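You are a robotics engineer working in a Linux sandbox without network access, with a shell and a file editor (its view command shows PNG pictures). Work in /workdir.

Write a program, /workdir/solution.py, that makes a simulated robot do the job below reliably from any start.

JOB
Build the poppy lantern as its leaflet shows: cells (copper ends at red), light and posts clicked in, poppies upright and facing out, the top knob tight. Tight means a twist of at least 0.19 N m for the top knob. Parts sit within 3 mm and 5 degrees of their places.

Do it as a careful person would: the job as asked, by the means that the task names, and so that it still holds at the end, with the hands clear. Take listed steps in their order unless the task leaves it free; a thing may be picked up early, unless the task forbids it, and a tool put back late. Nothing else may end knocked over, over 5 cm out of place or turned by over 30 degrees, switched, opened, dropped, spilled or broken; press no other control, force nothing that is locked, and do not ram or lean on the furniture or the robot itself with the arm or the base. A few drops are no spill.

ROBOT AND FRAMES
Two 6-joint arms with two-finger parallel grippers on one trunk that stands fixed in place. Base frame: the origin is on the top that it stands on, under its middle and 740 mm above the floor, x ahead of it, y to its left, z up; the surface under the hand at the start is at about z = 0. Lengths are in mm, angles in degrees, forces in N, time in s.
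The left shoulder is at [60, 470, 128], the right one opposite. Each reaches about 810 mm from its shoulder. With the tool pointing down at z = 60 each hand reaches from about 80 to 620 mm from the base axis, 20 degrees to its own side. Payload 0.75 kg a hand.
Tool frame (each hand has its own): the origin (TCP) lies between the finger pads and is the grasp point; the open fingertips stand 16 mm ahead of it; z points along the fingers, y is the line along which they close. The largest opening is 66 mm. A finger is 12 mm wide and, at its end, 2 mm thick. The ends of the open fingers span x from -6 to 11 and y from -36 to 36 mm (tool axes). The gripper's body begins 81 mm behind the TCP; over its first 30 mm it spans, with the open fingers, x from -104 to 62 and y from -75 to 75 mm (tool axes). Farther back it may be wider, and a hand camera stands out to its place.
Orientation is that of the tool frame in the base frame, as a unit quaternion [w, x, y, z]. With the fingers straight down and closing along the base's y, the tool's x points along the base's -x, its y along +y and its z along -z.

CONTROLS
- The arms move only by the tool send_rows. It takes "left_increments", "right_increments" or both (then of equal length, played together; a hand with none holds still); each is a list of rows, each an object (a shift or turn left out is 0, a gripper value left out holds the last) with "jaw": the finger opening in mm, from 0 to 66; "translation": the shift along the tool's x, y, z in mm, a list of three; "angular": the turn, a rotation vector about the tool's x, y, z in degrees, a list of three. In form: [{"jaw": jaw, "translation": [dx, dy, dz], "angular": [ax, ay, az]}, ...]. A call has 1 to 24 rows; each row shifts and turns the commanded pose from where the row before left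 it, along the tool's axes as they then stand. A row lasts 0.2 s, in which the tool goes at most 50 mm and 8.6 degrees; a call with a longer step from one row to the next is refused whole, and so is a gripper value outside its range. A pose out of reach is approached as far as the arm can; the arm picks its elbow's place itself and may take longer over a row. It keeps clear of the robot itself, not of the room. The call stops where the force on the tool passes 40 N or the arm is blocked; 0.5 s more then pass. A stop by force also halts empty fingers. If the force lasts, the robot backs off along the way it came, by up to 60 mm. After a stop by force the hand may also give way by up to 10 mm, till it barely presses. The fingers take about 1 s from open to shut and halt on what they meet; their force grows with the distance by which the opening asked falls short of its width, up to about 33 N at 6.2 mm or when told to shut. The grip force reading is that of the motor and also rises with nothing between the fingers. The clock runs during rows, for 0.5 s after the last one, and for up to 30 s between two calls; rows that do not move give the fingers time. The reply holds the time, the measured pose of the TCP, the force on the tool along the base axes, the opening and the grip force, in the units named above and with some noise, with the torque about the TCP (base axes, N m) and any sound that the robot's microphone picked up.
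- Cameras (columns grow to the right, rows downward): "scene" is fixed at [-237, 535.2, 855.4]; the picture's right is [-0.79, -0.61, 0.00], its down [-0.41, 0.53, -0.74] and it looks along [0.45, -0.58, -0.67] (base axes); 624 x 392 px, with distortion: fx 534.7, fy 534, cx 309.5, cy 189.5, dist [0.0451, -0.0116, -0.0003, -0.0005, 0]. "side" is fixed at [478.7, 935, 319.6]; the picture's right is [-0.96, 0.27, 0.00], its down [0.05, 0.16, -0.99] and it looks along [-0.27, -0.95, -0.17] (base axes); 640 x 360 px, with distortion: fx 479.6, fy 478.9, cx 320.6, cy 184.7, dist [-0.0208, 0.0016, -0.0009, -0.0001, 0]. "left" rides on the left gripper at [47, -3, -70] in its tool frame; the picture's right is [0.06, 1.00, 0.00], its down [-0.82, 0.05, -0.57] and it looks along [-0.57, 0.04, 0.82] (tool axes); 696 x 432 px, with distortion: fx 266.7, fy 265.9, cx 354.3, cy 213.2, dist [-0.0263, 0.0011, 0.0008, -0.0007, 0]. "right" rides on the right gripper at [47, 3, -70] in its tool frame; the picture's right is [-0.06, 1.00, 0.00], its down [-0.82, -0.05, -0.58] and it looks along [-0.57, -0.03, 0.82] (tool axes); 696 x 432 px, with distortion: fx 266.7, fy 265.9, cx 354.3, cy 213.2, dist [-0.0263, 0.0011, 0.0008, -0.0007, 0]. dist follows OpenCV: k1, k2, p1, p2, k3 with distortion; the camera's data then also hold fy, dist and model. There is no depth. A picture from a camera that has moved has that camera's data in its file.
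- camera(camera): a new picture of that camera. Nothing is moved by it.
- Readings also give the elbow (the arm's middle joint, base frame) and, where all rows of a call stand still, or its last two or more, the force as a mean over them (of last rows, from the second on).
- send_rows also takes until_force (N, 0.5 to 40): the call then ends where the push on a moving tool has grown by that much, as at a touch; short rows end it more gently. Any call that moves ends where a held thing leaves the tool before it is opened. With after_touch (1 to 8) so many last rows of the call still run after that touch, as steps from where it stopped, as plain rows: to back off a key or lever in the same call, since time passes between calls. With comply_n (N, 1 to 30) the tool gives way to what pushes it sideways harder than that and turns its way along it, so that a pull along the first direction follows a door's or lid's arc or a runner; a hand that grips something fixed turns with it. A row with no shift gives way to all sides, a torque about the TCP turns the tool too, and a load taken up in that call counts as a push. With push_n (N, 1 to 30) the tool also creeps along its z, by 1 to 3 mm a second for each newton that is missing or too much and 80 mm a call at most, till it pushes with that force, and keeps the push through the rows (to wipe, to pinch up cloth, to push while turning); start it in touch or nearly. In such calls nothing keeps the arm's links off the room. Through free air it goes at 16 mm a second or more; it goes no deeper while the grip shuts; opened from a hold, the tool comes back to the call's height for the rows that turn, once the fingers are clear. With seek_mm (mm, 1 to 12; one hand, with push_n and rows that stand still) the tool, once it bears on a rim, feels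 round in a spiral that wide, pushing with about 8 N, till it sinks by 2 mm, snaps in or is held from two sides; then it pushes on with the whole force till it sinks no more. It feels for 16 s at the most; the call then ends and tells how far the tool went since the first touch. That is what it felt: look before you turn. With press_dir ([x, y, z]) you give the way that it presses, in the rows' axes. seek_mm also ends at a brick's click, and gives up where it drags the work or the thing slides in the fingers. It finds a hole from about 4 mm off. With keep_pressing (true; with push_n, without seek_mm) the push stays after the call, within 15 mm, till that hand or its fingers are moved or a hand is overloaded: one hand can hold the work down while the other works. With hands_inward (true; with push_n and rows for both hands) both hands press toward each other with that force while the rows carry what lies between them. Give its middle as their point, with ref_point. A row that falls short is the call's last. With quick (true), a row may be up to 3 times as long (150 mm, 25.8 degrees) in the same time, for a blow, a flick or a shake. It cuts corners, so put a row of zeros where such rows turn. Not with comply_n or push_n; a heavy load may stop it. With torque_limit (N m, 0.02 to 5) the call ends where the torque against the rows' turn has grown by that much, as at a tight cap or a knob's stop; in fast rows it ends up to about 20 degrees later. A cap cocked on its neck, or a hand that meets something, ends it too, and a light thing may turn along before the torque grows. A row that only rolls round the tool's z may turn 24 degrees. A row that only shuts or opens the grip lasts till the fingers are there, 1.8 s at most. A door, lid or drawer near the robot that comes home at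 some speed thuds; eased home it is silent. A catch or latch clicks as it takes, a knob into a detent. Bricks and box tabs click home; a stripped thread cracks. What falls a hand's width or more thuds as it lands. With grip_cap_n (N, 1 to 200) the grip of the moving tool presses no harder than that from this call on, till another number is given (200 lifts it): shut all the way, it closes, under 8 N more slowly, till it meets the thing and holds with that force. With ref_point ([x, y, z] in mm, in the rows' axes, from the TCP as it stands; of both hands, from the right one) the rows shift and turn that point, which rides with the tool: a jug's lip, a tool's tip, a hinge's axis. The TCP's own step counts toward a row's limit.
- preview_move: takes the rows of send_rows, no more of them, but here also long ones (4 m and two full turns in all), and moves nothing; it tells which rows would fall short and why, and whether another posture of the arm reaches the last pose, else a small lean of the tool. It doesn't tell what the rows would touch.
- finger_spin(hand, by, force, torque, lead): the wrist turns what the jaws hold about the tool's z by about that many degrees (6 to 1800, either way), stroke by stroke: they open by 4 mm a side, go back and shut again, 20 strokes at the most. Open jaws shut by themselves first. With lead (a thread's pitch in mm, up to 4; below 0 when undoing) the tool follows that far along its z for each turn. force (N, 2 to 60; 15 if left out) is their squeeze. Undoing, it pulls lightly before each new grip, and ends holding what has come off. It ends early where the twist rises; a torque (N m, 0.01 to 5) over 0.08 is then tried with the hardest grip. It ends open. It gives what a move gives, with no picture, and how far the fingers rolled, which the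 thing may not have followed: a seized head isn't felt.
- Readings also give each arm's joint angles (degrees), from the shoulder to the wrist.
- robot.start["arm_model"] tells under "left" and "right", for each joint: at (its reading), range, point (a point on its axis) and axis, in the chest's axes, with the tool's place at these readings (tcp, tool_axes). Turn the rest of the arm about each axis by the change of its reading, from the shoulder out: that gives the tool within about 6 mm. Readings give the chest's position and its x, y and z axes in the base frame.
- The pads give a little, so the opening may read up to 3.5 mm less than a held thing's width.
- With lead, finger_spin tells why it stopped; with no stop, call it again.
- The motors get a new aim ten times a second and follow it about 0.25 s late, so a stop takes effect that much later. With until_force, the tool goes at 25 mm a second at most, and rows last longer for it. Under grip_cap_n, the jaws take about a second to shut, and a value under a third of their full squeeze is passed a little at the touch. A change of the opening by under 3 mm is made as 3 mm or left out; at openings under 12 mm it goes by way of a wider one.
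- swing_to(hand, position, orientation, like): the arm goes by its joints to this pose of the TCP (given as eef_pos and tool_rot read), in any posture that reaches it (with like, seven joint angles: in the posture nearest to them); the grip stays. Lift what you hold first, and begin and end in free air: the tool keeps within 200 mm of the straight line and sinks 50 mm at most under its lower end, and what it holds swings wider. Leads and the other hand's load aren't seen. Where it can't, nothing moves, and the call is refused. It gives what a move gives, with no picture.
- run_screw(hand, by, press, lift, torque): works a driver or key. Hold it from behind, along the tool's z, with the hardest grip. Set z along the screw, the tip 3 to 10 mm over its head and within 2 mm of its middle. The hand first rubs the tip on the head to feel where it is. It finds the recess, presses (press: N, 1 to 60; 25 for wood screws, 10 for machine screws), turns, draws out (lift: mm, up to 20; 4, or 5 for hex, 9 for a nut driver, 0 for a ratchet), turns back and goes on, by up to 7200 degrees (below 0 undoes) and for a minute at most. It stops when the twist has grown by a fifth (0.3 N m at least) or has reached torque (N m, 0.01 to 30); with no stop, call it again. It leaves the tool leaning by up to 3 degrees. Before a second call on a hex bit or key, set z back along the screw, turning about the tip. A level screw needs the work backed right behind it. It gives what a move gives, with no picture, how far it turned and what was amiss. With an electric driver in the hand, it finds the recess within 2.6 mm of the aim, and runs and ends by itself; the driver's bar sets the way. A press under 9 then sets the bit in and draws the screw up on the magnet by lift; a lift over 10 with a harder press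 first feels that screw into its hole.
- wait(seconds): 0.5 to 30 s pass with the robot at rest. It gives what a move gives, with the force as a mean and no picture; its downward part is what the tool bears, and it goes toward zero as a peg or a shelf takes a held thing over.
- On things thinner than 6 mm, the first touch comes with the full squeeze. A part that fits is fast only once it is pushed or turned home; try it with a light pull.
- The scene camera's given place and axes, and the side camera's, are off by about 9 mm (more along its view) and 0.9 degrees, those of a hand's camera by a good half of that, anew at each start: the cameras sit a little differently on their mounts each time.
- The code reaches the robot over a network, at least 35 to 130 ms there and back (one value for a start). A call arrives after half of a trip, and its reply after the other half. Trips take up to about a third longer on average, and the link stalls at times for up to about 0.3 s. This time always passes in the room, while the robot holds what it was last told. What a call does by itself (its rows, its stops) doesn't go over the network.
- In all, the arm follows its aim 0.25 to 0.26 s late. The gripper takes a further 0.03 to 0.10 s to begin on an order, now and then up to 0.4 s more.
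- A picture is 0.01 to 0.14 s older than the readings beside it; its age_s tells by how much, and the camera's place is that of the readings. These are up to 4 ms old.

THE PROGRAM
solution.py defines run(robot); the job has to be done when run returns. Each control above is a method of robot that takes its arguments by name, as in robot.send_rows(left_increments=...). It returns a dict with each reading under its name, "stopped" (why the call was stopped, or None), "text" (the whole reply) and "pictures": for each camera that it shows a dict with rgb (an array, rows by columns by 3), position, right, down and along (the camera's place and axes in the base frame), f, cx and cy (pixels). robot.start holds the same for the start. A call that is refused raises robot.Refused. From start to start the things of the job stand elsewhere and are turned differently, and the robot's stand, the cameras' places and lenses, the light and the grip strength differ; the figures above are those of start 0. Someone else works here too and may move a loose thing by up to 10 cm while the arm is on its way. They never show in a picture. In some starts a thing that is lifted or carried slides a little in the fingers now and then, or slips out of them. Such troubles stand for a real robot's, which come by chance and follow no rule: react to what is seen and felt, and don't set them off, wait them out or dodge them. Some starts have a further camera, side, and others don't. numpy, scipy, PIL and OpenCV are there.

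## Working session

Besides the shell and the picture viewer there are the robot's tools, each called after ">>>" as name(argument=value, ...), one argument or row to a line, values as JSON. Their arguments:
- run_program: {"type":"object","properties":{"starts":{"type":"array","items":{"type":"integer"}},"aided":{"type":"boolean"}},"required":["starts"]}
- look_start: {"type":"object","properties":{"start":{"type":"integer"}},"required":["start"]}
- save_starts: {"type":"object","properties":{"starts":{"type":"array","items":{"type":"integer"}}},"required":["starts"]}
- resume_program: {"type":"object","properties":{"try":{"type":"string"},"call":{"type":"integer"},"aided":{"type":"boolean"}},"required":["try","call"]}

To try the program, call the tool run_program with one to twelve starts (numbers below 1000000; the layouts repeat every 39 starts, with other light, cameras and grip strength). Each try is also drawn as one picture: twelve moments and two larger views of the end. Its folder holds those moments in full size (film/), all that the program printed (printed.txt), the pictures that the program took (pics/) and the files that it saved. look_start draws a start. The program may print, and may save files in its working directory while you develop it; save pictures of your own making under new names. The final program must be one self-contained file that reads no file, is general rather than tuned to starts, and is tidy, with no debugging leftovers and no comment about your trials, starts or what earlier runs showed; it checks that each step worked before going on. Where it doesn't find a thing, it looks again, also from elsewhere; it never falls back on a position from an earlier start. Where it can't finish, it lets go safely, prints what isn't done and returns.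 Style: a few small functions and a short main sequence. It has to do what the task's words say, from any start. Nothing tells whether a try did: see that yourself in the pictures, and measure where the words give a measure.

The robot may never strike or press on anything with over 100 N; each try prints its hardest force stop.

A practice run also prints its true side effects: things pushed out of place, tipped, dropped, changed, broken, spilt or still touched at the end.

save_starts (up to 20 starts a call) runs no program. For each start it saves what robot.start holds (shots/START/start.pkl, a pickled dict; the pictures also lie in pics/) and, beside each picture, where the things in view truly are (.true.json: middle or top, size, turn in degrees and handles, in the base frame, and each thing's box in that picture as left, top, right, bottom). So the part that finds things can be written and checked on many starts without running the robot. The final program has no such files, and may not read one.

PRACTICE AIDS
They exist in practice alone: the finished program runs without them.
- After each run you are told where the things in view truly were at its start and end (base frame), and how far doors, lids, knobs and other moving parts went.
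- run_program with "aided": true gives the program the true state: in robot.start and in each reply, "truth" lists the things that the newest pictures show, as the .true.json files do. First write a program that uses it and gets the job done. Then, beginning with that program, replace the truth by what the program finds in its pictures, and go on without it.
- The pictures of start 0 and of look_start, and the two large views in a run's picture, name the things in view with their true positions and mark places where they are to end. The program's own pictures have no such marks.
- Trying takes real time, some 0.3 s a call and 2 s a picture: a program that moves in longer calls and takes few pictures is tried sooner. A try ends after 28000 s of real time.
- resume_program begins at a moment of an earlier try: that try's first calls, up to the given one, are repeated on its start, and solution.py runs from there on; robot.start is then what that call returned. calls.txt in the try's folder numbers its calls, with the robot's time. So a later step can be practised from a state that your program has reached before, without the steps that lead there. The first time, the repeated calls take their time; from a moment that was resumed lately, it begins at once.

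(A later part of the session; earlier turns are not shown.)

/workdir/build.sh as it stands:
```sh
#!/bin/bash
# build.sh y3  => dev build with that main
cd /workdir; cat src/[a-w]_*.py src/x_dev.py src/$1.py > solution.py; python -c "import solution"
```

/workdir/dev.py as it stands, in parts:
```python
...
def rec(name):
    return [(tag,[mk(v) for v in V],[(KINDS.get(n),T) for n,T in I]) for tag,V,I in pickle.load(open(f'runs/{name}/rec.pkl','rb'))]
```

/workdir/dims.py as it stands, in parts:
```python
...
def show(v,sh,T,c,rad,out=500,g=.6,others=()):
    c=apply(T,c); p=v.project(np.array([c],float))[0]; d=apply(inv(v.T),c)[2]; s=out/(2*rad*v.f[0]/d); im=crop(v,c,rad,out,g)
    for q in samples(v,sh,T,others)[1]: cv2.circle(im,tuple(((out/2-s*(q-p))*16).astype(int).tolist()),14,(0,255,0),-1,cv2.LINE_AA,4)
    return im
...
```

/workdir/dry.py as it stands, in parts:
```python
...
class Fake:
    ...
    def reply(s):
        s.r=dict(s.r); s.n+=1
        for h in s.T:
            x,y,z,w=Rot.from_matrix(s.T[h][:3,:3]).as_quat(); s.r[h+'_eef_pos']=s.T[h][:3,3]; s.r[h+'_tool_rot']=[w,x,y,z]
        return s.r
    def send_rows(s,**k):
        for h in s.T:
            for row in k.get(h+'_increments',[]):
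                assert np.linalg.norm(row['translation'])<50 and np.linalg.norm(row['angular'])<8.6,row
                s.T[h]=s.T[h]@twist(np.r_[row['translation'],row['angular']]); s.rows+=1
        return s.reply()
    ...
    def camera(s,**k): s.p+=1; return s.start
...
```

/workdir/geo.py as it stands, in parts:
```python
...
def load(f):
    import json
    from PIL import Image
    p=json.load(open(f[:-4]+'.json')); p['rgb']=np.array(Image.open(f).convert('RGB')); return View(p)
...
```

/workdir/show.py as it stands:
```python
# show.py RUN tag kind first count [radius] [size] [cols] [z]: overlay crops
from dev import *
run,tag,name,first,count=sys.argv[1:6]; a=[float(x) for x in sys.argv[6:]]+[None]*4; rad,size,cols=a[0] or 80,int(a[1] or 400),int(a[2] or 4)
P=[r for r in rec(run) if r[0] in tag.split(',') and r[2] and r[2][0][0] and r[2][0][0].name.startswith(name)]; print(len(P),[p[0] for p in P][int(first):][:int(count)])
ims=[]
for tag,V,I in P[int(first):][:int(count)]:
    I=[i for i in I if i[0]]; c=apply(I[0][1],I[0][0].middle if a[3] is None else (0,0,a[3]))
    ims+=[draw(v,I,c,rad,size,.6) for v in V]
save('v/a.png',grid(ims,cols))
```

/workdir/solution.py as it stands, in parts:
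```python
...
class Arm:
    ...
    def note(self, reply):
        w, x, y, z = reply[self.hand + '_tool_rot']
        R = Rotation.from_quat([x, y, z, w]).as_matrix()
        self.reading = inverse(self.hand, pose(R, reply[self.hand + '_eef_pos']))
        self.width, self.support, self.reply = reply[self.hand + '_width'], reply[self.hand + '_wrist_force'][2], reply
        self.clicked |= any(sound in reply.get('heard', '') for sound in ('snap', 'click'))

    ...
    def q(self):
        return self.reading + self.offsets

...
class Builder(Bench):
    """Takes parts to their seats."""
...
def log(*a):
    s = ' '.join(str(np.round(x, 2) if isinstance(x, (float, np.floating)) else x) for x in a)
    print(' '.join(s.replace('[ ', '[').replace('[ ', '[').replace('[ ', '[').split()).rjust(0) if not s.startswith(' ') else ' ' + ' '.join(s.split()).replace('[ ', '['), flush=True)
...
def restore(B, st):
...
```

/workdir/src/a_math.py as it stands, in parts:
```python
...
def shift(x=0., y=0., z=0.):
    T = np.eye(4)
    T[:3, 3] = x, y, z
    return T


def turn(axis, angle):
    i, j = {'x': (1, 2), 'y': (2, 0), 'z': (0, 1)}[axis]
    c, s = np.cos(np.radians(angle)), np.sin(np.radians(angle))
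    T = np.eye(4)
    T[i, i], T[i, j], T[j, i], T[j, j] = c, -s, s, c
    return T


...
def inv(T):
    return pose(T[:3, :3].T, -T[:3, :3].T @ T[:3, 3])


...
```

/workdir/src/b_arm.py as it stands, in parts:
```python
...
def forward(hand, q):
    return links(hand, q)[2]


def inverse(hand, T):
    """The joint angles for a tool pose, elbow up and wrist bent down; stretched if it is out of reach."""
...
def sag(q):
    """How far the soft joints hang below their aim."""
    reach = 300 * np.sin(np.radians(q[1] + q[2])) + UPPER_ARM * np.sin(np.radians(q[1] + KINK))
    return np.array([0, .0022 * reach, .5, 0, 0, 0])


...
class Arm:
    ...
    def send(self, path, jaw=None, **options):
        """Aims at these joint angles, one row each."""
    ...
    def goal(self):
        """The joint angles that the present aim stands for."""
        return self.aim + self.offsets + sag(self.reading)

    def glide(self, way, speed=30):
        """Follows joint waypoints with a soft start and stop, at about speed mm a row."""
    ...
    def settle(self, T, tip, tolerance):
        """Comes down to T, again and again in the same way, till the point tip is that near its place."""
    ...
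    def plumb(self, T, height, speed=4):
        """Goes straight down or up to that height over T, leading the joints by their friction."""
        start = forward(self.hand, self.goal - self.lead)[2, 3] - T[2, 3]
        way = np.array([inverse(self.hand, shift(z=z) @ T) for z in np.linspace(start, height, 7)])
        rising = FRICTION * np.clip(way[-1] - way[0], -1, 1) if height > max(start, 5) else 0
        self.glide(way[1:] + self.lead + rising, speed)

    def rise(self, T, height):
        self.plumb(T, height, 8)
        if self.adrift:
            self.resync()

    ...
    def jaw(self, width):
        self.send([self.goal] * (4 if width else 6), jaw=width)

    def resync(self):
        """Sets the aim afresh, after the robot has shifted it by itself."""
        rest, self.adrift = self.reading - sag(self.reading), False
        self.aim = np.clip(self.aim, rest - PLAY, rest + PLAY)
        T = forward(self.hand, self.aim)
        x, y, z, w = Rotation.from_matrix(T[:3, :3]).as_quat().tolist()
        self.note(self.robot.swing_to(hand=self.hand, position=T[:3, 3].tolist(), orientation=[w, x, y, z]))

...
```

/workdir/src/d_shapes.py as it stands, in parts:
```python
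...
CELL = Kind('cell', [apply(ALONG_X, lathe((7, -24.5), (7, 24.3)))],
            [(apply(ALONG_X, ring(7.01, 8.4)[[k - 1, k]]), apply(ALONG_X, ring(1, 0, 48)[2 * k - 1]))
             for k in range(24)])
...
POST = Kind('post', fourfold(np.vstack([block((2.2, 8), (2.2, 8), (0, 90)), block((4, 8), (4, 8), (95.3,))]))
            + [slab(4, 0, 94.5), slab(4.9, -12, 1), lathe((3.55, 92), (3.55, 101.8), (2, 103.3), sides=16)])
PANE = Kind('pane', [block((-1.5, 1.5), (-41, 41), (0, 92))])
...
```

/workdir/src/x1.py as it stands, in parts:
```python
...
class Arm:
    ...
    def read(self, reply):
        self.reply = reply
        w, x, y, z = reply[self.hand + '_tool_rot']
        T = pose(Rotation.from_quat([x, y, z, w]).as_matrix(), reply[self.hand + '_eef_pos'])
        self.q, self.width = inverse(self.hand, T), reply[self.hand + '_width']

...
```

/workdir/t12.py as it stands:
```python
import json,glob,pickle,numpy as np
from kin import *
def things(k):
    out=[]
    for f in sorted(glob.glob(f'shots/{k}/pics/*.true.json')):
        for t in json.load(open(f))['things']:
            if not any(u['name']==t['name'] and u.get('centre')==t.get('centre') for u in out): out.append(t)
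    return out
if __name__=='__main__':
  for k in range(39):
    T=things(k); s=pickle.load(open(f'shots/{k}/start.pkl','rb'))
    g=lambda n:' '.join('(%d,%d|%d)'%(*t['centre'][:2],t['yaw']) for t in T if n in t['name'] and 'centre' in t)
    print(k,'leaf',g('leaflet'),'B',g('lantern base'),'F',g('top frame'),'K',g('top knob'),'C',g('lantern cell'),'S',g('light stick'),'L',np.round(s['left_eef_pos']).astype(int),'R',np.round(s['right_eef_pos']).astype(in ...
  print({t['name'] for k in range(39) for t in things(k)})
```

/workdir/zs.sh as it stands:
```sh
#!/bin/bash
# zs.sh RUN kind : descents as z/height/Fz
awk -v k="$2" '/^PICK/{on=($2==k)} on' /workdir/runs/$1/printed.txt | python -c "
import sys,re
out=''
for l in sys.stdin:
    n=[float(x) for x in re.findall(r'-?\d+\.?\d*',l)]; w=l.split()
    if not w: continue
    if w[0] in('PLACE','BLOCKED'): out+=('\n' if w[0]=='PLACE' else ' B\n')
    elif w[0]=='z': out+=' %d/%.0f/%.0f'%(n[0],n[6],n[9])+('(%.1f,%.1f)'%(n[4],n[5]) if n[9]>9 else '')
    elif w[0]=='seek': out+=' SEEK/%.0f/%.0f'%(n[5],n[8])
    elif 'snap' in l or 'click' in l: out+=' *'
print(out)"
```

View /workdir/v/a.png

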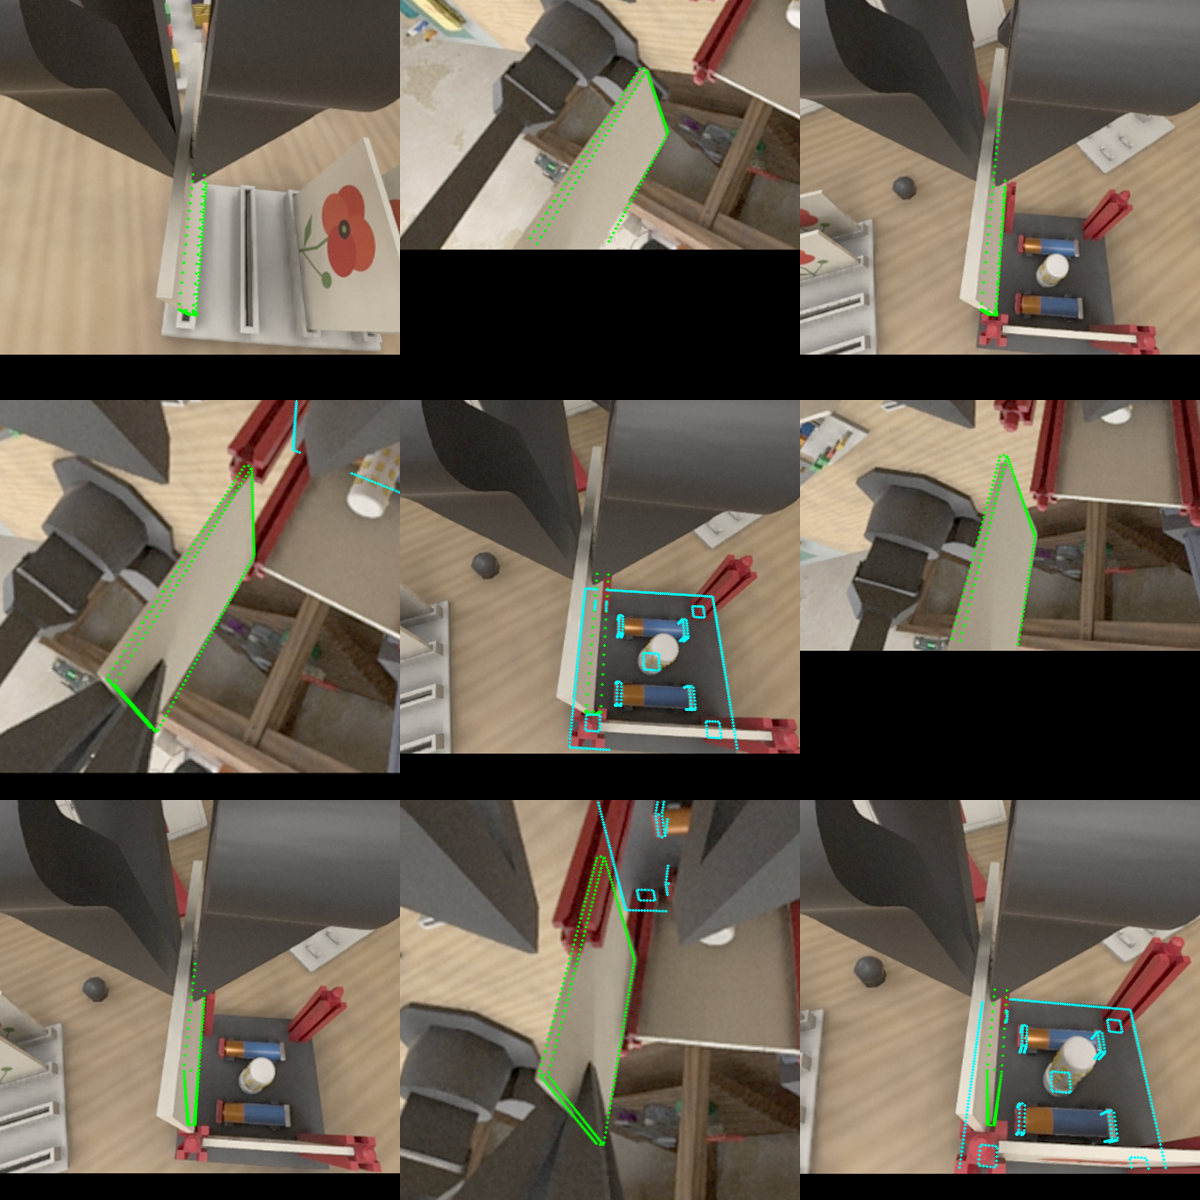

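```bash
cd /workdir && cat > t38.py <<'E'
from dev import *
for run in sys.argv[1:]:
    s={}
    for tag,V,I in rec(run):
        if tag!='grip': continue
        K,T=I[0]; G=inv(V[-1].tool)@T
        if K is PANE: ax=G[:3,0]*np.sign(G[1,0]); y=-(ax@(np.array([3,0,10])-G[:3,3]))/ax[1]; e=(y,57*ax[0],57*ax[2])
        else:
            ax=G[:3,0 if K is CELL else 2]; p=G[:3,3]+ax*(ax@(np.array([3,0,8])-G[:3,3])); e=(p[1],57*ax[1],min(57*G[1,0],57*G[1,1],key=abs) if K is POST else 0)
        s.setdefault((K.name,V[-1].arm.hand[0]),[]).append('%.1f/%.1f'%e[:2]+('/%.1f'%e[2] if e[2] else '')+'w'*(len(V)>1))
    print(run)
    for k,v in s.items(): print('  ',*k,' '.join(v[:8]))
E
OMP_NUM_THREADS=1 python t38.py 019_start3 019_start13 019_start4 019_start6
```

```text
019_start3
   cell r 0.5/0.3 0.3/0.5w 0.4/0.0 0.5/-0.1w
   light stick r 0.4/-0.1 0.5/-0.0w
   post r 0.5/1.1/-0.3 0.5/1.0/-0.2w 0.5/0.4/-0.0 0.4/0.5/-0.2w 0.5/0.4/-0.3 0.4/0.4/-0.5w 0.4/0.1/-0.2 0.4/0.1/-0.1w
   pane r 0.6/0.1/0.2 0.7/0.0/0.2w 0.5/0.0/0.0 0.7/0.2/0.1w 0.9/0.1/-0.6 0.3/0.0/-0.1w -2.1/-0.1/-0.6 -1.6/-0.4/-1.4w
   top frame r 0.5/-0.0 0.6/0.1w
   roof r 0.8/0.4 0.6/-0.2w
   knob r 0.6/0.6 0.8/1.0w
019_start13
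   cell r -0.5/0.1 -0.4/-0.3w -0.5/0.3 -0.5/0.2w
   light stick r -0.5/-0.9 -0.5/-0.8w
   post r -0.5/0.6/0.1 -0.7/0.5/-0.4w -0.6/-0.7/-0.3 -0.7/-0.8/-0.1w -0.6/-0.1/-0.1 -0.3/-0.0/0.2w -0.6/-0.5/-0.0 -0.3/-0.4/0.5w
   pane l 1.6/-0.1/-0.6 1.1/0.0/0.4w -2.9/-0.5/-1.6 -2.1/0.2/-2.4w -2.6/-0.2/-2.3w -2.6/-0.2/-2.4w -5.6/-0.6/-2.5w -5.9/-0.8/-2.6w
019_start4
   cell r -2.0/-0.4 -0.5/-2.4w 0.3/0.5 0.4/0.2w
   light stick r 0.4/0.9 0.1/0.5w
   post r 0.4/0.1/0.1 0.5/0.1/0.1w 0.4/0.9/0.2 -0.0/0.7/-0.3w 0.4/-0.3/-0.2 0.2/-0.3/-0.3w 0.4/0.1/0.2 0.2/0.1/0.1w
   pane r 1.1/0.1/-0.4 0.6/0.2/0.1w 0.7/-0.0/0.5 0.5/0.1/0.2w -2.0/0.2/-1.7 -1.9/0.2/-1.7w -1.8/0.2/-1.7 -1.7/0.4/-1.7w
   top frame r 0.4/0.0 -0.1/-0.1w
   roof r 0.8/0.3 -0.1/-0.4w 0.1/-0.4w -0.0/-0.4w -0.4/-0.5w -0.3/-0.3w 0.0/0.0w 0.2/-0.1w
   knob r 0.5/0.2 0.5/0.6 0.2/0.1w
019_start6
   cell r 0.7/0.4 0.6/0.4w 0.7/-0.1 0.7/0.5w
   light stick r 0.7/0.7 0.8/0.1w
   post r 0.8/0.9/0.1 0.8/0.9/-0.1w 0.7/0.8/-0.2 0.8/0.6/0.1w 0.6/0.5/0.4 0.2/0.1/0.4w 0.8/1.2/-0.2 0.4/0.5/-0.7w
   pane l -0.1/-0.4/0.4 -0.2/-0.1/0.0w -0.2/-0.3/0.2 -0.2/-0.5/0.1w -0.3/-0.4/-0.2 0.0/-0.3/0.0w -0.0/-0.4/-0.0w -0.1/-0.3/0.0w
   pane r -2.3/-0.5/-0.2 -1.8/-0.6/-0.3w
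   top frame r 0.7/-0.3 -0.2/-0.6w
   roof r 1.2/0.6 1.8/0.6w 2.3/0.5w 1.1/0.4w 1.3/0.0w 1.1/0.1w 1.0/0.7w 0.9/0.6w
```

```bash
cd /workdir
sed -n '560,575p' runs/019_start3/calls.txt | cut -c1-200; grep -A12 "KNOB on" runs/019_start3/printed.txt | cut -c1-300; cp solution.py v/sol019.py
cat > src/y5.py <<'E'
def truth(robot, h='left'):
    r = robot.camera(camera=h)
    return [(t['name'][-4:], t['centre'], t['yaw'], t['tilt']) for t in r['truth'] if t['name'] in ('top knob', 'lantern base', 'lantern roof')]
def main(robot):
    B = Builder(robot); restore(B, pickle.load(open('/workdir/runs/019_start3/states.pkl', 'rb'))[565])
    arm = B.arms[0]; T0 = arm.T; log(arm.q, truth(robot))
    def rows(n, a, **k):
        r = robot.send_rows(right_increments=[{'angular': [0, 0, a], **({'jaw': k.pop('jaw')} if i == 0 and 'jaw' in k else {})} for i in range(n)], **k); arm.note(r)
        log('t', r['time_s'], 'j6', arm.q[5], 'd', arm.T[:3, 3] - T0[:3, 3], 'F', np.array(r['right_wrist_force']), 'M', np.array(r['right_torque']), 'w', arm.width)
    for stroke in range(7):
        rows(4, 0, jaw=34); rows(9, -20 if stroke else -10); rows(5, 0, jaw=0)
        for _ in range(3): rows(6, 10, push_n=5, torque_limit=.3)
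        log(truth(robot))
E
./build.sh y5
```

```text
560 1074.4 s send_rows
561 1076.8 s send_rows
562 1078.1 s send_rows
563 1079.3 s send_rows
564 1080.6 s send_rows
565 1081.8 s send_rows
566 1081.9 s camera
567 1082.1 s camera
568 1142.0 s finger_spin
569 1142.2 s camera
570 1142.3 s camera
571 1204.4 s finger_spin
572 1204.5 s camera
573 1204.6 s camera
574 1206.5 s send_rows
575 1212.2 s send_rows
KNOB on at call 565
 CALL 568 finger_spin None 521.0 8
 spin [-4.25 1.05 -156.85] [-0.13 0.34 0.88] F [2.2 2.8 2.9] w 38.9 0.1 [-0.2, 0.12, 0.01]
TEXT time_s: 1142.0 fingers rolled: 521.0 strokes: 8
 CALL 571 finger_spin None 730.0 5
 spin [-4.54 1.3 -164.64] [-1.43 0.84 0.98] F [-0.1 0. -0.2] w 58.9 0.0 [0.19, -0.2, 0.0]
TEXT time_s: 1204.4 fingers rolled: 730.0 strokes: 5
 open [-4.54 1.31 -164.8 ] [-1.53 0.83 0.88] F [0.1 -1.2 -0.3] w 34.9 0.2
 placed 0.55 60.68 [-0.29 0.17 -1.01 -1.53 1.59 -0.28]
                                                                                          
                                                                                          
                                                                                          
                                                                                          
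```

>>> resume_program(
  try="019_start3",
  call=565,
  aided=true,
)

```text
start 3: the program ran to its end; ended at 1165 s after 50 calls; force stops 0; side effects: lt roof is still touched; picture: runs/020_start3/film.png
truly, at the start (base frame, mm): lantern base middle [190.0, -141.0, 21.0], turned 101.0 degrees; poppy pane middle [216.0, 54.0, 52.0], turned -105.0 degrees; poppy pane middle [251.0, 44.0, 52.0], turned -105.0 degrees; poppy pane middle [290.0, 33.0, 52.0], turned -105.0 degrees; poppy pane middle [325.0, 23.0, 52.0], turned -105.0 degrees; top frame middle [391.0, -300.0, 24.0], turned -86.0 degrees; lantern roof middle [346.0, -133.0, 19.0], turned -86.0 degrees; lantern cell middle [58.0, -264.0, 7.0], turned -33.0 degrees; lantern cell middle [243.0, -282.0, 17.0], turned -93.0 degrees; light stick middle [433.0, -436.0, 10.0], turned 36.0 degrees; grooved post middle [292.0, -261.0, 65.0], turned -93.0 degrees; grooved post middle [290.0, -300.0, 65.0], turned -93.0 degrees; grooved post middle [287.0, -339.0, 65.0], turned -93.0 degrees; grooved post middle [285.0, -378.0, 65.0], turned -93.0 degrees; top knob middle [430.0, -33.0, 15.0], turned -107.0 degrees; spacer sleeve middle [360.0, 406.0, 26.0], turned 90.0 degrees
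truly, at the end (base frame, mm): lantern base middle [178.0, -117.0, 21.0], turned 56.0 degrees; poppy pane middle [139.0, -92.0, 74.0], turned -124.0 degrees; poppy pane middle [203.0, -79.0, 74.0], turned 146.0 degrees; poppy pane middle [152.0, -156.0, 74.0], turned -34.0 degrees; poppy pane middle [216.0, -143.0, 74.0], turned 56.0 degrees; top frame middle [177.0, -116.0, 146.0], turned -124.0 degrees; lantern roof middle [178.0, -115.0, 145.0], turned -124.0 degrees; lantern cell middle [156.0, -103.0, 37.0], turned 56.0 degrees; lantern cell middle [200.0, -131.0, 37.0], turned 56.0 degrees; light stick middle [178.0, -117.0, 52.0], turned 147.0 degrees; grooved post middle [191.0, -181.0, 73.0], turned -123.0 degrees; grooved post middle [242.0, -104.0, 73.0], turned -123.0 degrees; grooved post middle [114.0, -130.0, 73.0], turned -33.0 degrees; grooved post middle [165.0, -53.0, 73.0], turned -124.0 degrees; top knob middle [177.0, -116.0, 183.0], turned -166.0 degrees; panel rack middle [267.0, 33.0, 10.0], turned -105.0 degrees
```

```bash
cd /workdir && grep -v "^ *$" runs/020_start3/printed.txt | cut -c1-170
```

```text
[67.39 -0.7 98.19 1.36 82.22 -13.04] [('base', [191.0, -141.0, 21.0], 102.0, 0), ('roof', [191.0, -139.0, 145.0], -79.0, 0), ('knob', [191.0, -140.0, 184.0], -78.0, 0)]
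t 1084.4 j6 -13.04 d [0. 0. 0.] F [1.1 2. 0.4] M [-0.11 0.07 0.01] w 34.3
t 1086.8 j6 -102.53 d [-0.21 -0.03 -3.12] F [-1.1 -2.3 1.1] M [0.2 0.01 -0.05] w 34.3
t 1088.8 j6 -103.0 d [-0.21 -0.03 -3.32] F [-0.2 -0.1 3.3] M [-0.15 -0.05 0.01] w 24.0
t 1090.6 j6 -43.54 d [-0.22 0.87 -4.42] F [-0.4 -1.1 6. ] M [0.01 -0.18 0.07] w 23.3
t 1092.5 j6 16.43 d [-0.32 0.87 -4.92] F [0.5 0.2 9.7] M [-0.27 -0.03 0.09] w 23.0
t 1094.3 j6 76.47 d [0.07 0.97 -5.22] F [2. 1.7 13.5] M [-0.16 -0.1 0.06] w 22.9
[('base', [191.0, -141.0, 21.0], 102.0, 0), ('roof', [191.0, -140.0, 145.0], -79.0, 0), ('knob', [191.0, -140.0, 184.0], 104.0, 0)]
t 1096.9 j6 76.5 d [0.07 0.96 -5.13] F [0.9 1.9 0.9] M [-0.19 0.11 -0.03] w 33.8
t 1099.3 j6 -102.76 d [-0.34 0.34 -9.73] F [1.3 2.6 4.7] M [-0.2 0.07 0.01] w 33.8
t 1101.2 j6 -102.72 d [-0.13 0.14 -9.82] F [0.3 0.8 6.3] M [-0.16 0.22 0.03] w 21.7
t 1103.0 j6 -43.48 d [0.06 0.54 -10.02] F [-1.7 -4. 5.1] M [0.47 -0.38 0.02] w 21.7
t 1104.8 j6 16.93 d [-0.45 0.75 -10.41] F [-1.4 -2.2 6.4] M [-0.15 -0.29 0.04] w 21.7
t 1106.7 j6 76.52 d [-0.65 1.24 -10.73] F [0.8 2.4 12.8] M [-0.22 -0.02 0.07] w 21.7
[('base', [191.0, -141.0, 21.0], 102.0, 0), ('roof', [191.0, -140.0, 145.0], -79.0, 0), ('knob', [191.0, -140.0, 183.0], -76.0, 0)]
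t 1108.5 j6 76.78 d [-0.37 2.54 -11.24] F [1.4 3.7 10.2] M [-0.32 0. 0.05] w 33.2
t 1110.9 j6 -102.47 d [-0.46 0.11 -15.62] F [0.2 -2. 3.4] M [-0.17 0.01 0.03] w 33.7
t 1112.8 j6 -102.46 d [-0.56 0.11 -15.72] F [0.1 0.4 4.2] M [-0.18 -0.05 0.04] w 26.6
 CALL 19 send_rows stopped in row 3 (right hand): the torque grew by the amount asked; the commanded pose is now the measured one
t 1113.9 j6 -93.05 d [-0.36 0.11 -16.53] F [-0.9 -0.3 -0.2] M [0.18 -0.16 -0.47] w 26.9
 CALL 20 send_rows stopped in row 4 (right hand): the torque grew by the amount asked; the commanded pose is now the measured one
t 1115.3 j6 -75.21 d [-0.38 1.2 -17.93] F [-1.9 -0.8 -0.8] M [0.21 -0.17 -0.24] w 26.9
 CALL 21 send_rows stopped in row 4 (right hand): the torque grew by the amount asked; the commanded pose is now the measured one
t 1116.6 j6 -60.97 d [-0.99 2.71 -17.84] F [0.6 1.5 0.1] M [0.18 -0.15 -0.43] w 26.6
[('base', [193.0, -142.0, 21.0], 104.0, 0), ('roof', [193.0, -142.0, 145.0], -74.0, 0), ('knob', [193.0, -142.0, 183.0], -39.0, 0)]
t 1118.5 j6 -63.81 d [-0.99 2.61 -17.84] F [0.9 0.6 0.3] M [0.03 0. -0.03] w 33.7
 CALL 24 send_rows None row 6 (row 6: joint 6 at its end (1 is at the shoulder); short by 1.0 mm and 7.0 degrees)
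t 1120.4 j6 -176.23 d [-0.58 1.81 -18.03] F [2.2 3.6 1.9] M [-0.09 0.1 -0.04] w 33.7
t 1122.3 j6 -176.21 d [1.53 0.91 -18.12] F [2. 1.4 1.6] M [-0.17 0.01 0.01] w 26.5
 CALL 26 send_rows stopped in row 3 (right hand): the torque grew by the amount asked; the commanded pose is now the measured one
t 1123.6 j6 -163.69 d [3.02 1.93 -17.82] F [0.8 0.8 -0.6] M [0.2 -0.1 -0.16] w 26.4
 CALL 27 send_rows stopped in row 5 (right hand): the torque grew by the amount asked; the commanded pose is now the measured one
t 1125.5 j6 -130.11 d [11.01 2.05 -18.69] F [0.7 2.7 0.8] M [-0.26 -0.13 -0.17] w 19.4
 CALL 28 send_rows stopped in row 3 (right hand): the torque grew by the amount asked; the commanded pose is now the measured one
t 1126.9 j6 -115.28 d [10.3 3.26 -18.29] F [0.9 1.2 0.8] M [-0.15 -0.04 -0.06] w 19.4
[('base', [189.0, -138.0, 21.0], 98.0, 0), ('roof', [189.0, -138.0, 145.0], -82.0, 0), ('knob', [190.0, -139.0, 184.0], -59.0, 1)]
t 1128.6 j6 -115.64 d [10.3 3.16 -18.28] F [2.2 4.4 1.1] M [-0.16 0.07 -0.03] w 34.4
 CALL 31 send_rows None row 4 (row 4: joint 6 at its end (1 is at the shoulder); short by 1.0 mm and 19.0 degrees)
t 1130.1 j6 -175.83 d [9.39 5.07 -17.4 ] F [-2.7 -2.6 -4.1] M [0.28 -0.01 -0.11] w 34.6
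t 1132.1 j6 -176.01 d [3.86 7.47 -17.32] F [-3.8 -0.4 0.6] M [0.33 0. -0.07] w 19.4
t 1134.8 j6 -117.4 d [12.39 3.37 -19.96] F [0.7 -2.6 9.5] M [0.2 -0.06 0.15] w 19.3
t 1137.0 j6 -59.14 d [1.15 6.97 -20.19] F [-6. -4.1 9. ] M [0. -0.48 0.39] w 18.5
t 1139.3 j6 1.1 d [-5.37 9.18 -17.41] F [-9.5 -6.4 11. ] M [0.11 -0.03 0.39] w 16.0
TRUTH moved lantern base [191. -141. 21.] -> [179. -111. 25.] tilt 5 call 36
TRUTH moved poppy pane [181. -95. 74.] -> [143. -92. 82.] tilt 5 call 36
TRUTH moved poppy pane [181. -95. 74.] -> [204. -71. 79.] tilt 5 call 36
TRUTH moved lantern cell [165. -146. 37.] -> [158. -100. 44.] tilt 4 call 36
TRUTH moved lantern cell [216. -136. 37.] -> [204. -123. 40.] tilt 19 call 36
TRUTH moved light stick [191. -141. 52.] -> [182. -112. 56.] tilt 5 call 36
TRUTH moved grooved post [245. -177. 73.] -> [203. -174. 73.] tilt 5 call 36
TRUTH moved grooved post [227. -87. 73.] -> [245. -92. 73.] tilt 5 call 36
TRUTH moved grooved post [136. -105. 73.] -> [122. -133. 81.] tilt 5 call 36
TRUTH moved grooved post [136. -105. 73.] -> [163. -51. 81.] tilt 5 call 36
[('base', [179.0, -111.0, 25.0], 63.0, 5), ('roof', [189.0, -114.0, 149.0], -118.0, 4), ('knob', [192.0, -116.0, 187.0], 146.0, 5)]
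t 1141.1 j6 2.83 d [-1.16 7.86 -20.91] F [-6.1 -0.9 6.2] M [-0.18 -0.01 0.11] w 34.7
t 1143.6 j6 -175.24 d [21.3 3.99 -16.08] F [5.7 2.2 11. ] M [-0.23 0.49 -0.1 ] w 33.5
t 1145.6 j6 -176.02 d [10.96 5.37 -21.48] F [0.3 -0.5 2.8] M [0.17 -0.15 -0.02] w 0.0
t 1147.5 j6 -118.07 d [11.92 5.02 -31.39] F [0.9 -0.3 14.2] M [0.17 0.18 0.26] w 0.0
t 1149.3 j6 -56.78 d [13.41 4.81 -33.3 ] F [0.6 -1.6 10.7] M [-0.14 0.02 0.03] w 0.0
t 1151.1 j6 3.17 d [14.82 3.71 -34.09] F [-0.3 -7.5 4.5] M [0.17 -0.02 0.03] w 0.0
TRUTH moved poppy pane [143. -92. 82.] -> [137. -88. 74.] tilt 0 call 43
TRUTH moved lantern cell [158. -100. 44.] -> [155. -97. 37.] tilt 9 call 43
TRUTH moved grooved post [122. -133. 81.] -> [116. -129. 73.] tilt 0 call 43
TRUTH moved grooved post [163. -51. 81.] -> [158. -47. 73.] tilt 0 call 43
[('base', [178.0, -109.0, 21.0], 63.0, 0), ('roof', [177.0, -108.0, 145.0], -117.0, 3), ('knob', [177.0, -108.0, 183.0], -147.0, 0)]
t 1154.0 j6 2.73 d [29.69 -3.08 -33.44] F [5.5 -2.8 3.5] M [-0.24 -0.07 0.12] w 33.1
t 1156.4 j6 -174.72 d [29.54 4.36 -24.49] F [9.8 1.2 15.7] M [-0.02 0.45 -0.25] w 32.9
t 1158.4 j6 -176.65 d [12.48 8.93 -30.93] F [2.6 4. 9.5] M [0.03 -0.04 -0.01] w 0.0
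t 1161.1 j6 -117.74 d [18.75 1.92 -31.47] F [2.3 -5. 7.7] M [0.57 0. 0.2 ] w 0.0
t 1162.9 j6 -56.83 d [17.63 2.51 -33.68] F [0.8 -5.3 3.6] M [0.15 -0.27 0.05] w 0.0
t 1165.3 j6 2.8 d [18.13 2.41 -34.48] F [1.7 -3.7 9.1] M [-0.32 0.07 0.09] w 0.0
TRUTH moved lantern cell [204. -123. 40.] -> [200. -131. 37.] tilt 23 call 50
TRUTH moved grooved post [163. -51. 81.] -> [165. -53. 73.] tilt 0 call 50
[('base', [178.0, -117.0, 21.0], 56.0, 0), ('roof', [178.0, -115.0, 145.0], -124.0, 3), ('knob', [177.0, -116.0, 183.0], -166.0, 0)]
```

```bash
cd /workdir && cat > src/y5.py <<'E'
def truth(robot, h='left'):
    r = robot.camera(camera=h)
    return [(t['name'][-4:], *t['centre'], t['yaw']) for t in r['truth'] if t['name'] in ('top knob', 'lantern base', 'lantern roof')]
def roll(arm, angle, step=22, **options):
    count = int(np.ceil(abs(angle) / step)); row = {'angular': [0, 0, round(angle / count, 2)]}
    arm.note(arm.robot.send_rows(**{arm.hand + '_increments': [row] * count}, **options))
    arm.aim[5] += count * row['angular'][2]
def main(robot):
    B = Builder(robot); restore(B, pickle.load(open('/workdir/runs/019_start3/states.pkl', 'rb'))[565])
    arm = B.arms[0]; T0 = arm.T; log(arm.q, truth(robot))
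    def show(tag):
        r = arm.reply; log(tag, 't', r['time_s'], 'j6', arm.q[5], 'lag', arm.goal[5] - arm.q[5], 'd', arm.T[:3, 3] - T0[:3, 3], 'F', r['right_wrist_force'][2], 'M', r['right_torque'][2], 'w', arm.width)
    z = 0; q0 = arm.q[5]; first = q0 - 135
    for stroke in range(11):
        arm.jaw(34); roll(arm, first - arm.goal[5])
        T = shift(z=z) @ T0 @ turn('z', first - q0); q = inverse(arm.hand, T)
        arm.lead = np.zeros(6) if stroke == 0 else arm.lead
        arm.send([q + arm.lead] * 3); show('back')
        arm.jaw(0); show('shut')
        for k in range(6):
            roll(arm, 45, 15)
            if k == 5 or arm.reply['right_torque'][2] > .1: show('   ')
            if arm.reply['right_torque'][2] > .13: break
        log(truth(robot)); z -= .6
        if arm.reply['right_torque'][2] > .13: break
    for k in range(12):
        roll(arm, 4, 2); show('fine'); log(truth(robot))
        if arm.reply['right_torque'][2] > .5: break
E
./build.sh y5
```

```text
(no output)
```

>>> resume_program(
  try="019_start3",
  call=565,
  aided=true,
)

```text
start 3: the program ran to its end; ended at 1218 s after 105 calls; force stops 0; side effects: lt finial is still touched; picture: runs/021_start3/film.png
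truly, at the start (base frame, mm): lantern base middle [190.0, -141.0, 21.0], turned 101.0 degrees; poppy pane middle [216.0, 54.0, 52.0], turned -105.0 degrees; poppy pane middle [251.0, 44.0, 52.0], turned -105.0 degrees; poppy pane middle [290.0, 33.0, 52.0], turned -105.0 degrees; poppy pane middle [325.0, 23.0, 52.0], turned -105.0 degrees; top frame middle [391.0, -300.0, 24.0], turned -86.0 degrees; lantern roof middle [346.0, -133.0, 19.0], turned -86.0 degrees; lantern cell middle [58.0, -264.0, 7.0], turned -33.0 degrees; lantern cell middle [243.0, -282.0, 17.0], turned -93.0 degrees; light stick middle [433.0, -436.0, 10.0], turned 36.0 degrees; grooved post middle [292.0, -261.0, 65.0], turned -93.0 degrees; grooved post middle [290.0, -300.0, 65.0], turned -93.0 degrees; grooved post middle [287.0, -339.0, 65.0], turned -93.0 degrees; grooved post middle [285.0, -378.0, 65.0], turned -93.0 degrees; top knob middle [430.0, -33.0, 15.0], turned -107.0 degrees; spacer sleeve middle [360.0, 406.0, 26.0], turned 90.0 degrees
truly, at the end (base frame, mm): lantern base middle [191.0, -141.0, 21.0], turned 101.0 degrees; poppy pane middle [145.0, -150.0, 74.0], turned -79.0 degrees; poppy pane middle [182.0, -95.0, 74.0], turned -170.0 degrees; poppy pane middle [235.0, -133.0, 74.0], turned 100.0 degrees; lantern roof middle [191.0, -141.0, 146.0], turned -81.0 degrees; grooved post middle [244.0, -178.0, 73.0], turned -79.0 degrees; grooved post middle [227.0, -88.0, 73.0], turned -79.0 degrees; grooved post middle [154.0, -195.0, 73.0], turned 11.0 degrees; grooved post middle [137.0, -104.0, 73.0], turned -79.0 degrees; top knob middle [191.0, -141.0, 179.0], turned -106.0 degrees; panel rack middle [267.0, 33.0, 10.0], turned -105.0 degrees; parts stand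 middle [233.0, -322.0, 10.0], turned -95.0 degrees; motor driver middle [230.0, 245.0, 22.0], turned -90.0 degrees; motor driver middle [276.0, 245.0, 22.0], turned -90.0 degrees; yellow blade fuse middle [184.0, 245.0, 20.0], turned -90.0 degrees; black thumb nut middle [360.0, 225.0, 7.0], turned 90.0 degrees
```

```bash
cd /workdir && grep -v "^ *$\|^back" runs/021_start3/printed.txt | sed "s/'//g; s/\.0,/,/g" | cut -c1-130
```

```text
[67.39 -0.7 98.19 1.36 82.22 -13.04] [(base, 191, -141, 21, 102.0), (roof, 191, -139, 145, -79.0), (knob, 191, -140, 184, -78.0)]
shut t 1089.8 j6 -147.81 lag -0.23 d [-0.4 -0.81 -1.8 ] F 0.4 M 0.0 w 24.5
 t 1097.3 j6 121.55 lag 0.41 d [0.8 -0.71 -1.2 ] F 0.3 M 0.05 w 24.5
[(base, 191, -141, 21, 102.0), (roof, 192, -140, 147, -79.0), (knob, 192, -141, 185, 12.0)]
shut t 1105.7 j6 -147.85 lag -0.19 d [0.19 0.71 -0.5 ] F -0.3 M -0.01 w 24.5
 t 1113.3 j6 121.35 lag 0.61 d [0.7 -0.3 0. ] F 1.7 M 0.02 w 24.5
[(base, 191, -141, 21, 102.0), (roof, 191, -140, 146, -79.0), (knob, 192, -141, 184, 103.0)]
shut t 1121.6 j6 -148.16 lag 0.11 d [0.5 0.09 0.09] F 0.3 M 0.01 w 24.5
 t 1129.2 j6 121.63 lag 0.32 d [0.5 -0.19 1.01] F -0.4 M 0.0 w 24.5
[(base, 191, -141, 21, 102.0), (roof, 191, -140, 146, -79.0), (knob, 192, -141, 183, -167.0)]
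shut t 1137.6 j6 -147.85 lag -0.19 d [0.19 0.81 0.8 ] F 3.9 M 0.03 w 24.4
 t 1145.0 j6 121.51 lag 0.45 d [0.5 0.11 1.21] F 5.0 M 0.03 w 24.5
[(base, 191, -141, 21, 101.0), (roof, 192, -140, 146, -79.0), (knob, 192, -141, 182, -77.0)]
shut t 1153.3 j6 -147.76 lag -0.28 d [0.59 1.11 1.1 ] F 6.9 M 0.02 w 24.4
 t 1160.8 j6 121.43 lag 0.54 d [-0. 0.11 0.81] F 2.5 M 0.03 w 24.5
[(base, 191, -141, 21, 101.0), (roof, 192, -141, 146, -79.0), (knob, 192, -141, 181, 14.0)]
shut t 1169.2 j6 -147.85 lag -0.19 d [0.2 0. 0.41] F -0.2 M 0.0 w 24.4
 t 1176.7 j6 121.43 lag 0.53 d [0.4 0. 0.41] F 1.6 M 0.0 w 24.5
[(base, 191, -141, 21, 101.0), (roof, 192, -140, 146, -80.0), (knob, 192, -141, 181, 103.0)]
shut t 1185.0 j6 -147.83 lag -0.23 d [0.88 1.71 -0.1 ] F 0.7 M -0.03 w 24.4
 t 1192.7 j6 121.52 lag 0.43 d [-0.51 0.5 0. ] F 1.1 M 0.04 w 24.6
[(base, 191, -141, 21, 101.0), (roof, 192, -141, 146, -78.0), (knob, 192, -141, 180, -166.0)]
shut t 1201.0 j6 -147.93 lag -0.13 d [0.69 0.6 -0.8 ] F 0.2 M -0.02 w 24.4
 t 1208.5 j6 120.66 lag 1.28 d [-0.21 0.3 -0.79] F 0.0 M 0.16 w 24.5
[(base, 191, -141, 21, 101.0), (roof, 192, -141, 146, -79.0), (knob, 192, -141, 179, -76.0)]
fine t 1209.7 j6 124.6 lag 1.34 d [-0.21 0.3 -0.79] F 2.8 M 0.17 w 24.5
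[(base, 191, -141, 21, 101.0), (roof, 191, -141, 146, -79.0), (knob, 191, -141, 179, -80.0)]
fine t 1210.9 j6 128.56 lag 1.38 d [-0.21 0.4 -0.79] F 2.8 M 0.2 w 24.5
[(base, 191, -141, 21, 101.0), (roof, 191, -141, 146, -80.0), (knob, 191, -141, 179, -84.0)]
fine t 1212.1 j6 132.05 lag 1.89 d [-0.11 0.4 -0.89] F 1.2 M 0.27 w 24.5
[(base, 191, -141, 21, 101.0), (roof, 191, -141, 146, -80.0), (knob, 191, -141, 179, -88.0)]
fine t 1213.2 j6 135.8 lag 2.14 d [-0.11 0.5 -0.89] F 3.6 M 0.33 w 24.5
[(base, 191, -141, 21, 101.0), (roof, 191, -141, 146, -80.0), (knob, 191, -141, 179, -91.0)]
fine t 1214.4 j6 139.5 lag 2.44 d [-0.11 0.5 -0.99] F 3.6 M 0.36 w 24.5
[(base, 191, -141, 21, 101.0), (roof, 191, -141, 146, -80.0), (knob, 191, -141, 179, -95.0)]
fine t 1215.6 j6 143.17 lag 2.77 d [-0.01 0.6 -0.99] F 3.8 M 0.47 w 24.5
[(base, 191, -141, 21, 101.0), (roof, 191, -141, 146, -80.0), (knob, 191, -141, 179, -98.0)]
fine t 1216.8 j6 146.65 lag 3.29 d [-0.01 0.71 -1.09] F 4.7 M 0.5 w 24.5
[(base, 191, -141, 21, 101.0), (roof, 191, -141, 146, -80.0), (knob, 191, -141, 179, -102.0)]
fine t 1218.2 j6 150.85 lag 3.09 d [-0.11 0.4 -1.09] F -0.1 M 0.54 w 24.5
[(base, 191, -141, 21, 101.0), (roof, 191, -141, 146, -81.0), (knob, 191, -141, 179, -106.0)]
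```

```bash
cd /workdir
python - <<'E'
s=open('/workdir/src/y5.py').read()
s=s[:s.index('    z = 0; q0')]+'''    q0 = arm.q[5]; arm.rise(T0, 10)
    for off in 4, 3, 2.2, 1.5, .8:
        T = shift(y=off) @ T0 @ turn('z', -135 - q0)
        arm.glide([inverse(arm.hand, shift(z=12) @ T)]); arm.settle(shift(z=5) @ T, (0, 0, 20), .3); show('settled')
        for z in 2, -1, -4, -6:
            arm.plumb(T, z)
            if arm.support > 9: break
        show('down'); log(truth(robot))
        roll(arm, 270, 15); show('turned'); log(truth(robot))
        T = T @ turn('z', 270); arm.rise(T, 7); show('up'); t = truth(robot); log(t)
        if t[1][3] > 147: break
'''
open('/workdir/src/y5.py','w').write(s)
E
./build.sh y5
```

```text
(no output)
```

>>> resume_program(
  try="019_start3",
  call=565,
  aided=true,
)

```text
start 3: the program ran to its end; ended at 1123 s after 21 calls; force stops 0; side effects: lt finial is still touched; picture: runs/022_start3/film.png
truly, at the start (base frame, mm): lantern base middle [190.0, -141.0, 21.0], turned 101.0 degrees; poppy pane middle [216.0, 54.0, 52.0], turned -105.0 degrees; poppy pane middle [251.0, 44.0, 52.0], turned -105.0 degrees; poppy pane middle [290.0, 33.0, 52.0], turned -105.0 degrees; poppy pane middle [325.0, 23.0, 52.0], turned -105.0 degrees; top frame middle [391.0, -300.0, 24.0], turned -86.0 degrees; lantern roof middle [346.0, -133.0, 19.0], turned -86.0 degrees; lantern cell middle [58.0, -264.0, 7.0], turned -33.0 degrees; lantern cell middle [243.0, -282.0, 17.0], turned -93.0 degrees; light stick middle [433.0, -436.0, 10.0], turned 36.0 degrees; grooved post middle [292.0, -261.0, 65.0], turned -93.0 degrees; grooved post middle [290.0, -300.0, 65.0], turned -93.0 degrees; grooved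 post middle [287.0, -339.0, 65.0], turned -93.0 degrees; grooved post middle [285.0, -378.0, 65.0], turned -93.0 degrees; top knob middle [430.0, -33.0, 15.0], turned -107.0 degrees; spacer sleeve middle [360.0, 406.0, 26.0], turned 90.0 degrees
truly, at the end (base frame, mm): lantern base middle [191.0, -141.0, 21.0], turned 102.0 degrees; poppy pane middle [145.0, -150.0, 74.0], turned -78.0 degrees; poppy pane middle [181.0, -95.0, 74.0], turned -169.0 degrees; poppy pane middle [200.0, -185.0, 74.0], turned 11.0 degrees; poppy pane middle [235.0, -131.0, 74.0], turned 101.0 degrees; lantern roof middle [189.0, -136.0, 151.0], turned 38.0 degrees; light stick middle [191.0, -141.0, 52.0], turned -168.0 degrees; grooved post middle [245.0, -177.0, 73.0], turned -78.0 degrees; grooved post middle [227.0, -87.0, 73.0], turned -78.0 degrees; grooved post middle [155.0, -195.0, 73.0], turned 12.0 degrees; grooved post middle [136.0, -105.0, 73.0], turned -79.0 degrees; top knob middle [190.0, -139.0, 189.0], turned 136.0 degrees; panel rack middle [267.0, 33.0, 10.0], turned -105.0 degrees; parts stand middle [233.0, -322.0, 10.0], turned -95.0 degrees; motor driver middle [230.0, 245.0, 22.0], turned -90.0 degrees; motor driver middle [276.0, 245.0, 22.0], turned -90.0 degrees
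```

```bash
cd /workdir && grep -v "^ *$\|^back\|^ settle" runs/022_start3/printed.txt | sed "s/'//g; s/\.0,/,/g" | cut -c1-130
```

```text
[67.39 -0.7 98.19 1.36 82.22 -13.04] [(base, 191, -141, 21, 102.0), (roof, 191, -139, 145, -79.0), (knob, 191, -140, 184, -78.0)]
settled t 1114.7 j6 -134.71 lag 0.14 d [-0.21 3.93 4.56] F 3.9 M 0.0 w 24.2
down t 1117.2 j6 -134.55 lag -0.04 d [1.27 5.23 2.95] F 13.9 M -0.01 w 24.2
[(base, 191, -141, 21, 102.0), (roof, 188, -136, 149, 41.0), (knob, 191, -136, 187, 44.0)]
turned t 1121.6 j6 134.87 lag 0.54 d [-1.43 4.41 1.15] F 9.6 M 0.08 w 24.5
[(base, 191, -141, 21, 102.0), (roof, 188, -135, 148, 40.0), (knob, 190, -137, 187, 136.0)]
up t 1123.2 j6 135.44 lag 0.01 d [-1.91 3.02 3.76] F -7.5 M -0.01 w 24.5
[(base, 191, -141, 21, 102.0), (roof, 189, -136, 151, 38.0), (knob, 190, -139, 189, 136.0)]
```

```bash
cd /workdir
python - <<'E'
s=open('/workdir/src/y5.py').read()
s=s.replace("T0 = arm.T;","arm.aim = arm.reading - sag(arm.reading); arm.resync(); T0 = forward('right', [67.39, -0.7, 98.19, 1.36, 82.22, -13.04]);").replace("arm.rise(T0, 10)","").replace("for off in 4, 3, 2.2, 1.5, .8","for off in 5, 4, 3, 2.2, 1.5, .8").replace("arm.glide([inverse(arm.hand, shift(z=12) @ T)])","arm.glide([inverse(arm.hand, shift(z=15) @ T)])").replace("roll(arm, 270, 15); show('turned'); log(truth(robot))\n        T = T @ turn('z', 270); ","").replace("arm.rise(T, 7)","arm.rise(T, 9)").replace("        if t[1][3] > 147: break","        if t[1][3] > 146: break")
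open('/workdir/src/y5.py','w').write(s)
E
./build.sh y5
```

```text
(no output)
```

>>> resume_program(
  try="019_start3",
  call=561,
  aided=true,
)

```text
start 3: the program ran to its end; ended at 1129 s after 34 calls; force stops 0; side effects: lt finial is still touched; picture: runs/023_start3/film.png
truly, at the start (base frame, mm): lantern base middle [190.0, -141.0, 21.0], turned 101.0 degrees; poppy pane middle [216.0, 54.0, 52.0], turned -105.0 degrees; poppy pane middle [251.0, 44.0, 52.0], turned -105.0 degrees; poppy pane middle [290.0, 33.0, 52.0], turned -105.0 degrees; poppy pane middle [325.0, 23.0, 52.0], turned -105.0 degrees; top frame middle [391.0, -300.0, 24.0], turned -86.0 degrees; lantern roof middle [346.0, -133.0, 19.0], turned -86.0 degrees; lantern cell middle [58.0, -264.0, 7.0], turned -33.0 degrees; lantern cell middle [243.0, -282.0, 17.0], turned -93.0 degrees; light stick middle [433.0, -436.0, 10.0], turned 36.0 degrees; grooved post middle [292.0, -261.0, 65.0], turned -93.0 degrees; grooved post middle [290.0, -300.0, 65.0], turned -93.0 degrees; grooved post middle [287.0, -339.0, 65.0], turned -93.0 degrees; grooved post middle [285.0, -378.0, 65.0], turned -93.0 degrees; top knob middle [430.0, -33.0, 15.0], turned -107.0 degrees; spacer sleeve middle [360.0, 406.0, 26.0], turned 90.0 degrees
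truly, at the end (base frame, mm): lantern base middle [191.0, -141.0, 21.0], turned 101.0 degrees; poppy pane middle [145.0, -150.0, 74.0], turned -78.0 degrees; poppy pane middle [181.0, -95.0, 74.0], turned -169.0 degrees; poppy pane middle [200.0, -185.0, 74.0], turned 11.0 degrees; poppy pane middle [235.0, -132.0, 74.0], turned 101.0 degrees; top frame middle [190.0, -140.0, 153.0], turned -79.0 degrees; lantern roof middle [190.0, -139.0, 151.0], turned -79.0 degrees; lantern cell middle [165.0, -146.0, 37.0], turned 101.0 degrees; lantern cell middle [216.0, -136.0, 37.0], turned 101.0 degrees; light stick middle [191.0, -141.0, 52.0], turned -168.0 degrees; grooved post middle [245.0, -177.0, 73.0], turned -78.0 degrees; grooved post middle [227.0, -87.0, 73.0], turned -78.0 degrees; grooved post middle [155.0, -195.0, 73.0], turned 12.0 degrees; grooved post middle [136.0, -105.0, 73.0], turned -79.0 degrees; top knob middle [191.0, -140.0, 191.0], turned 46.0 degrees; panel rack middle [267.0, 33.0, 10.0], turned -105.0 degrees
```

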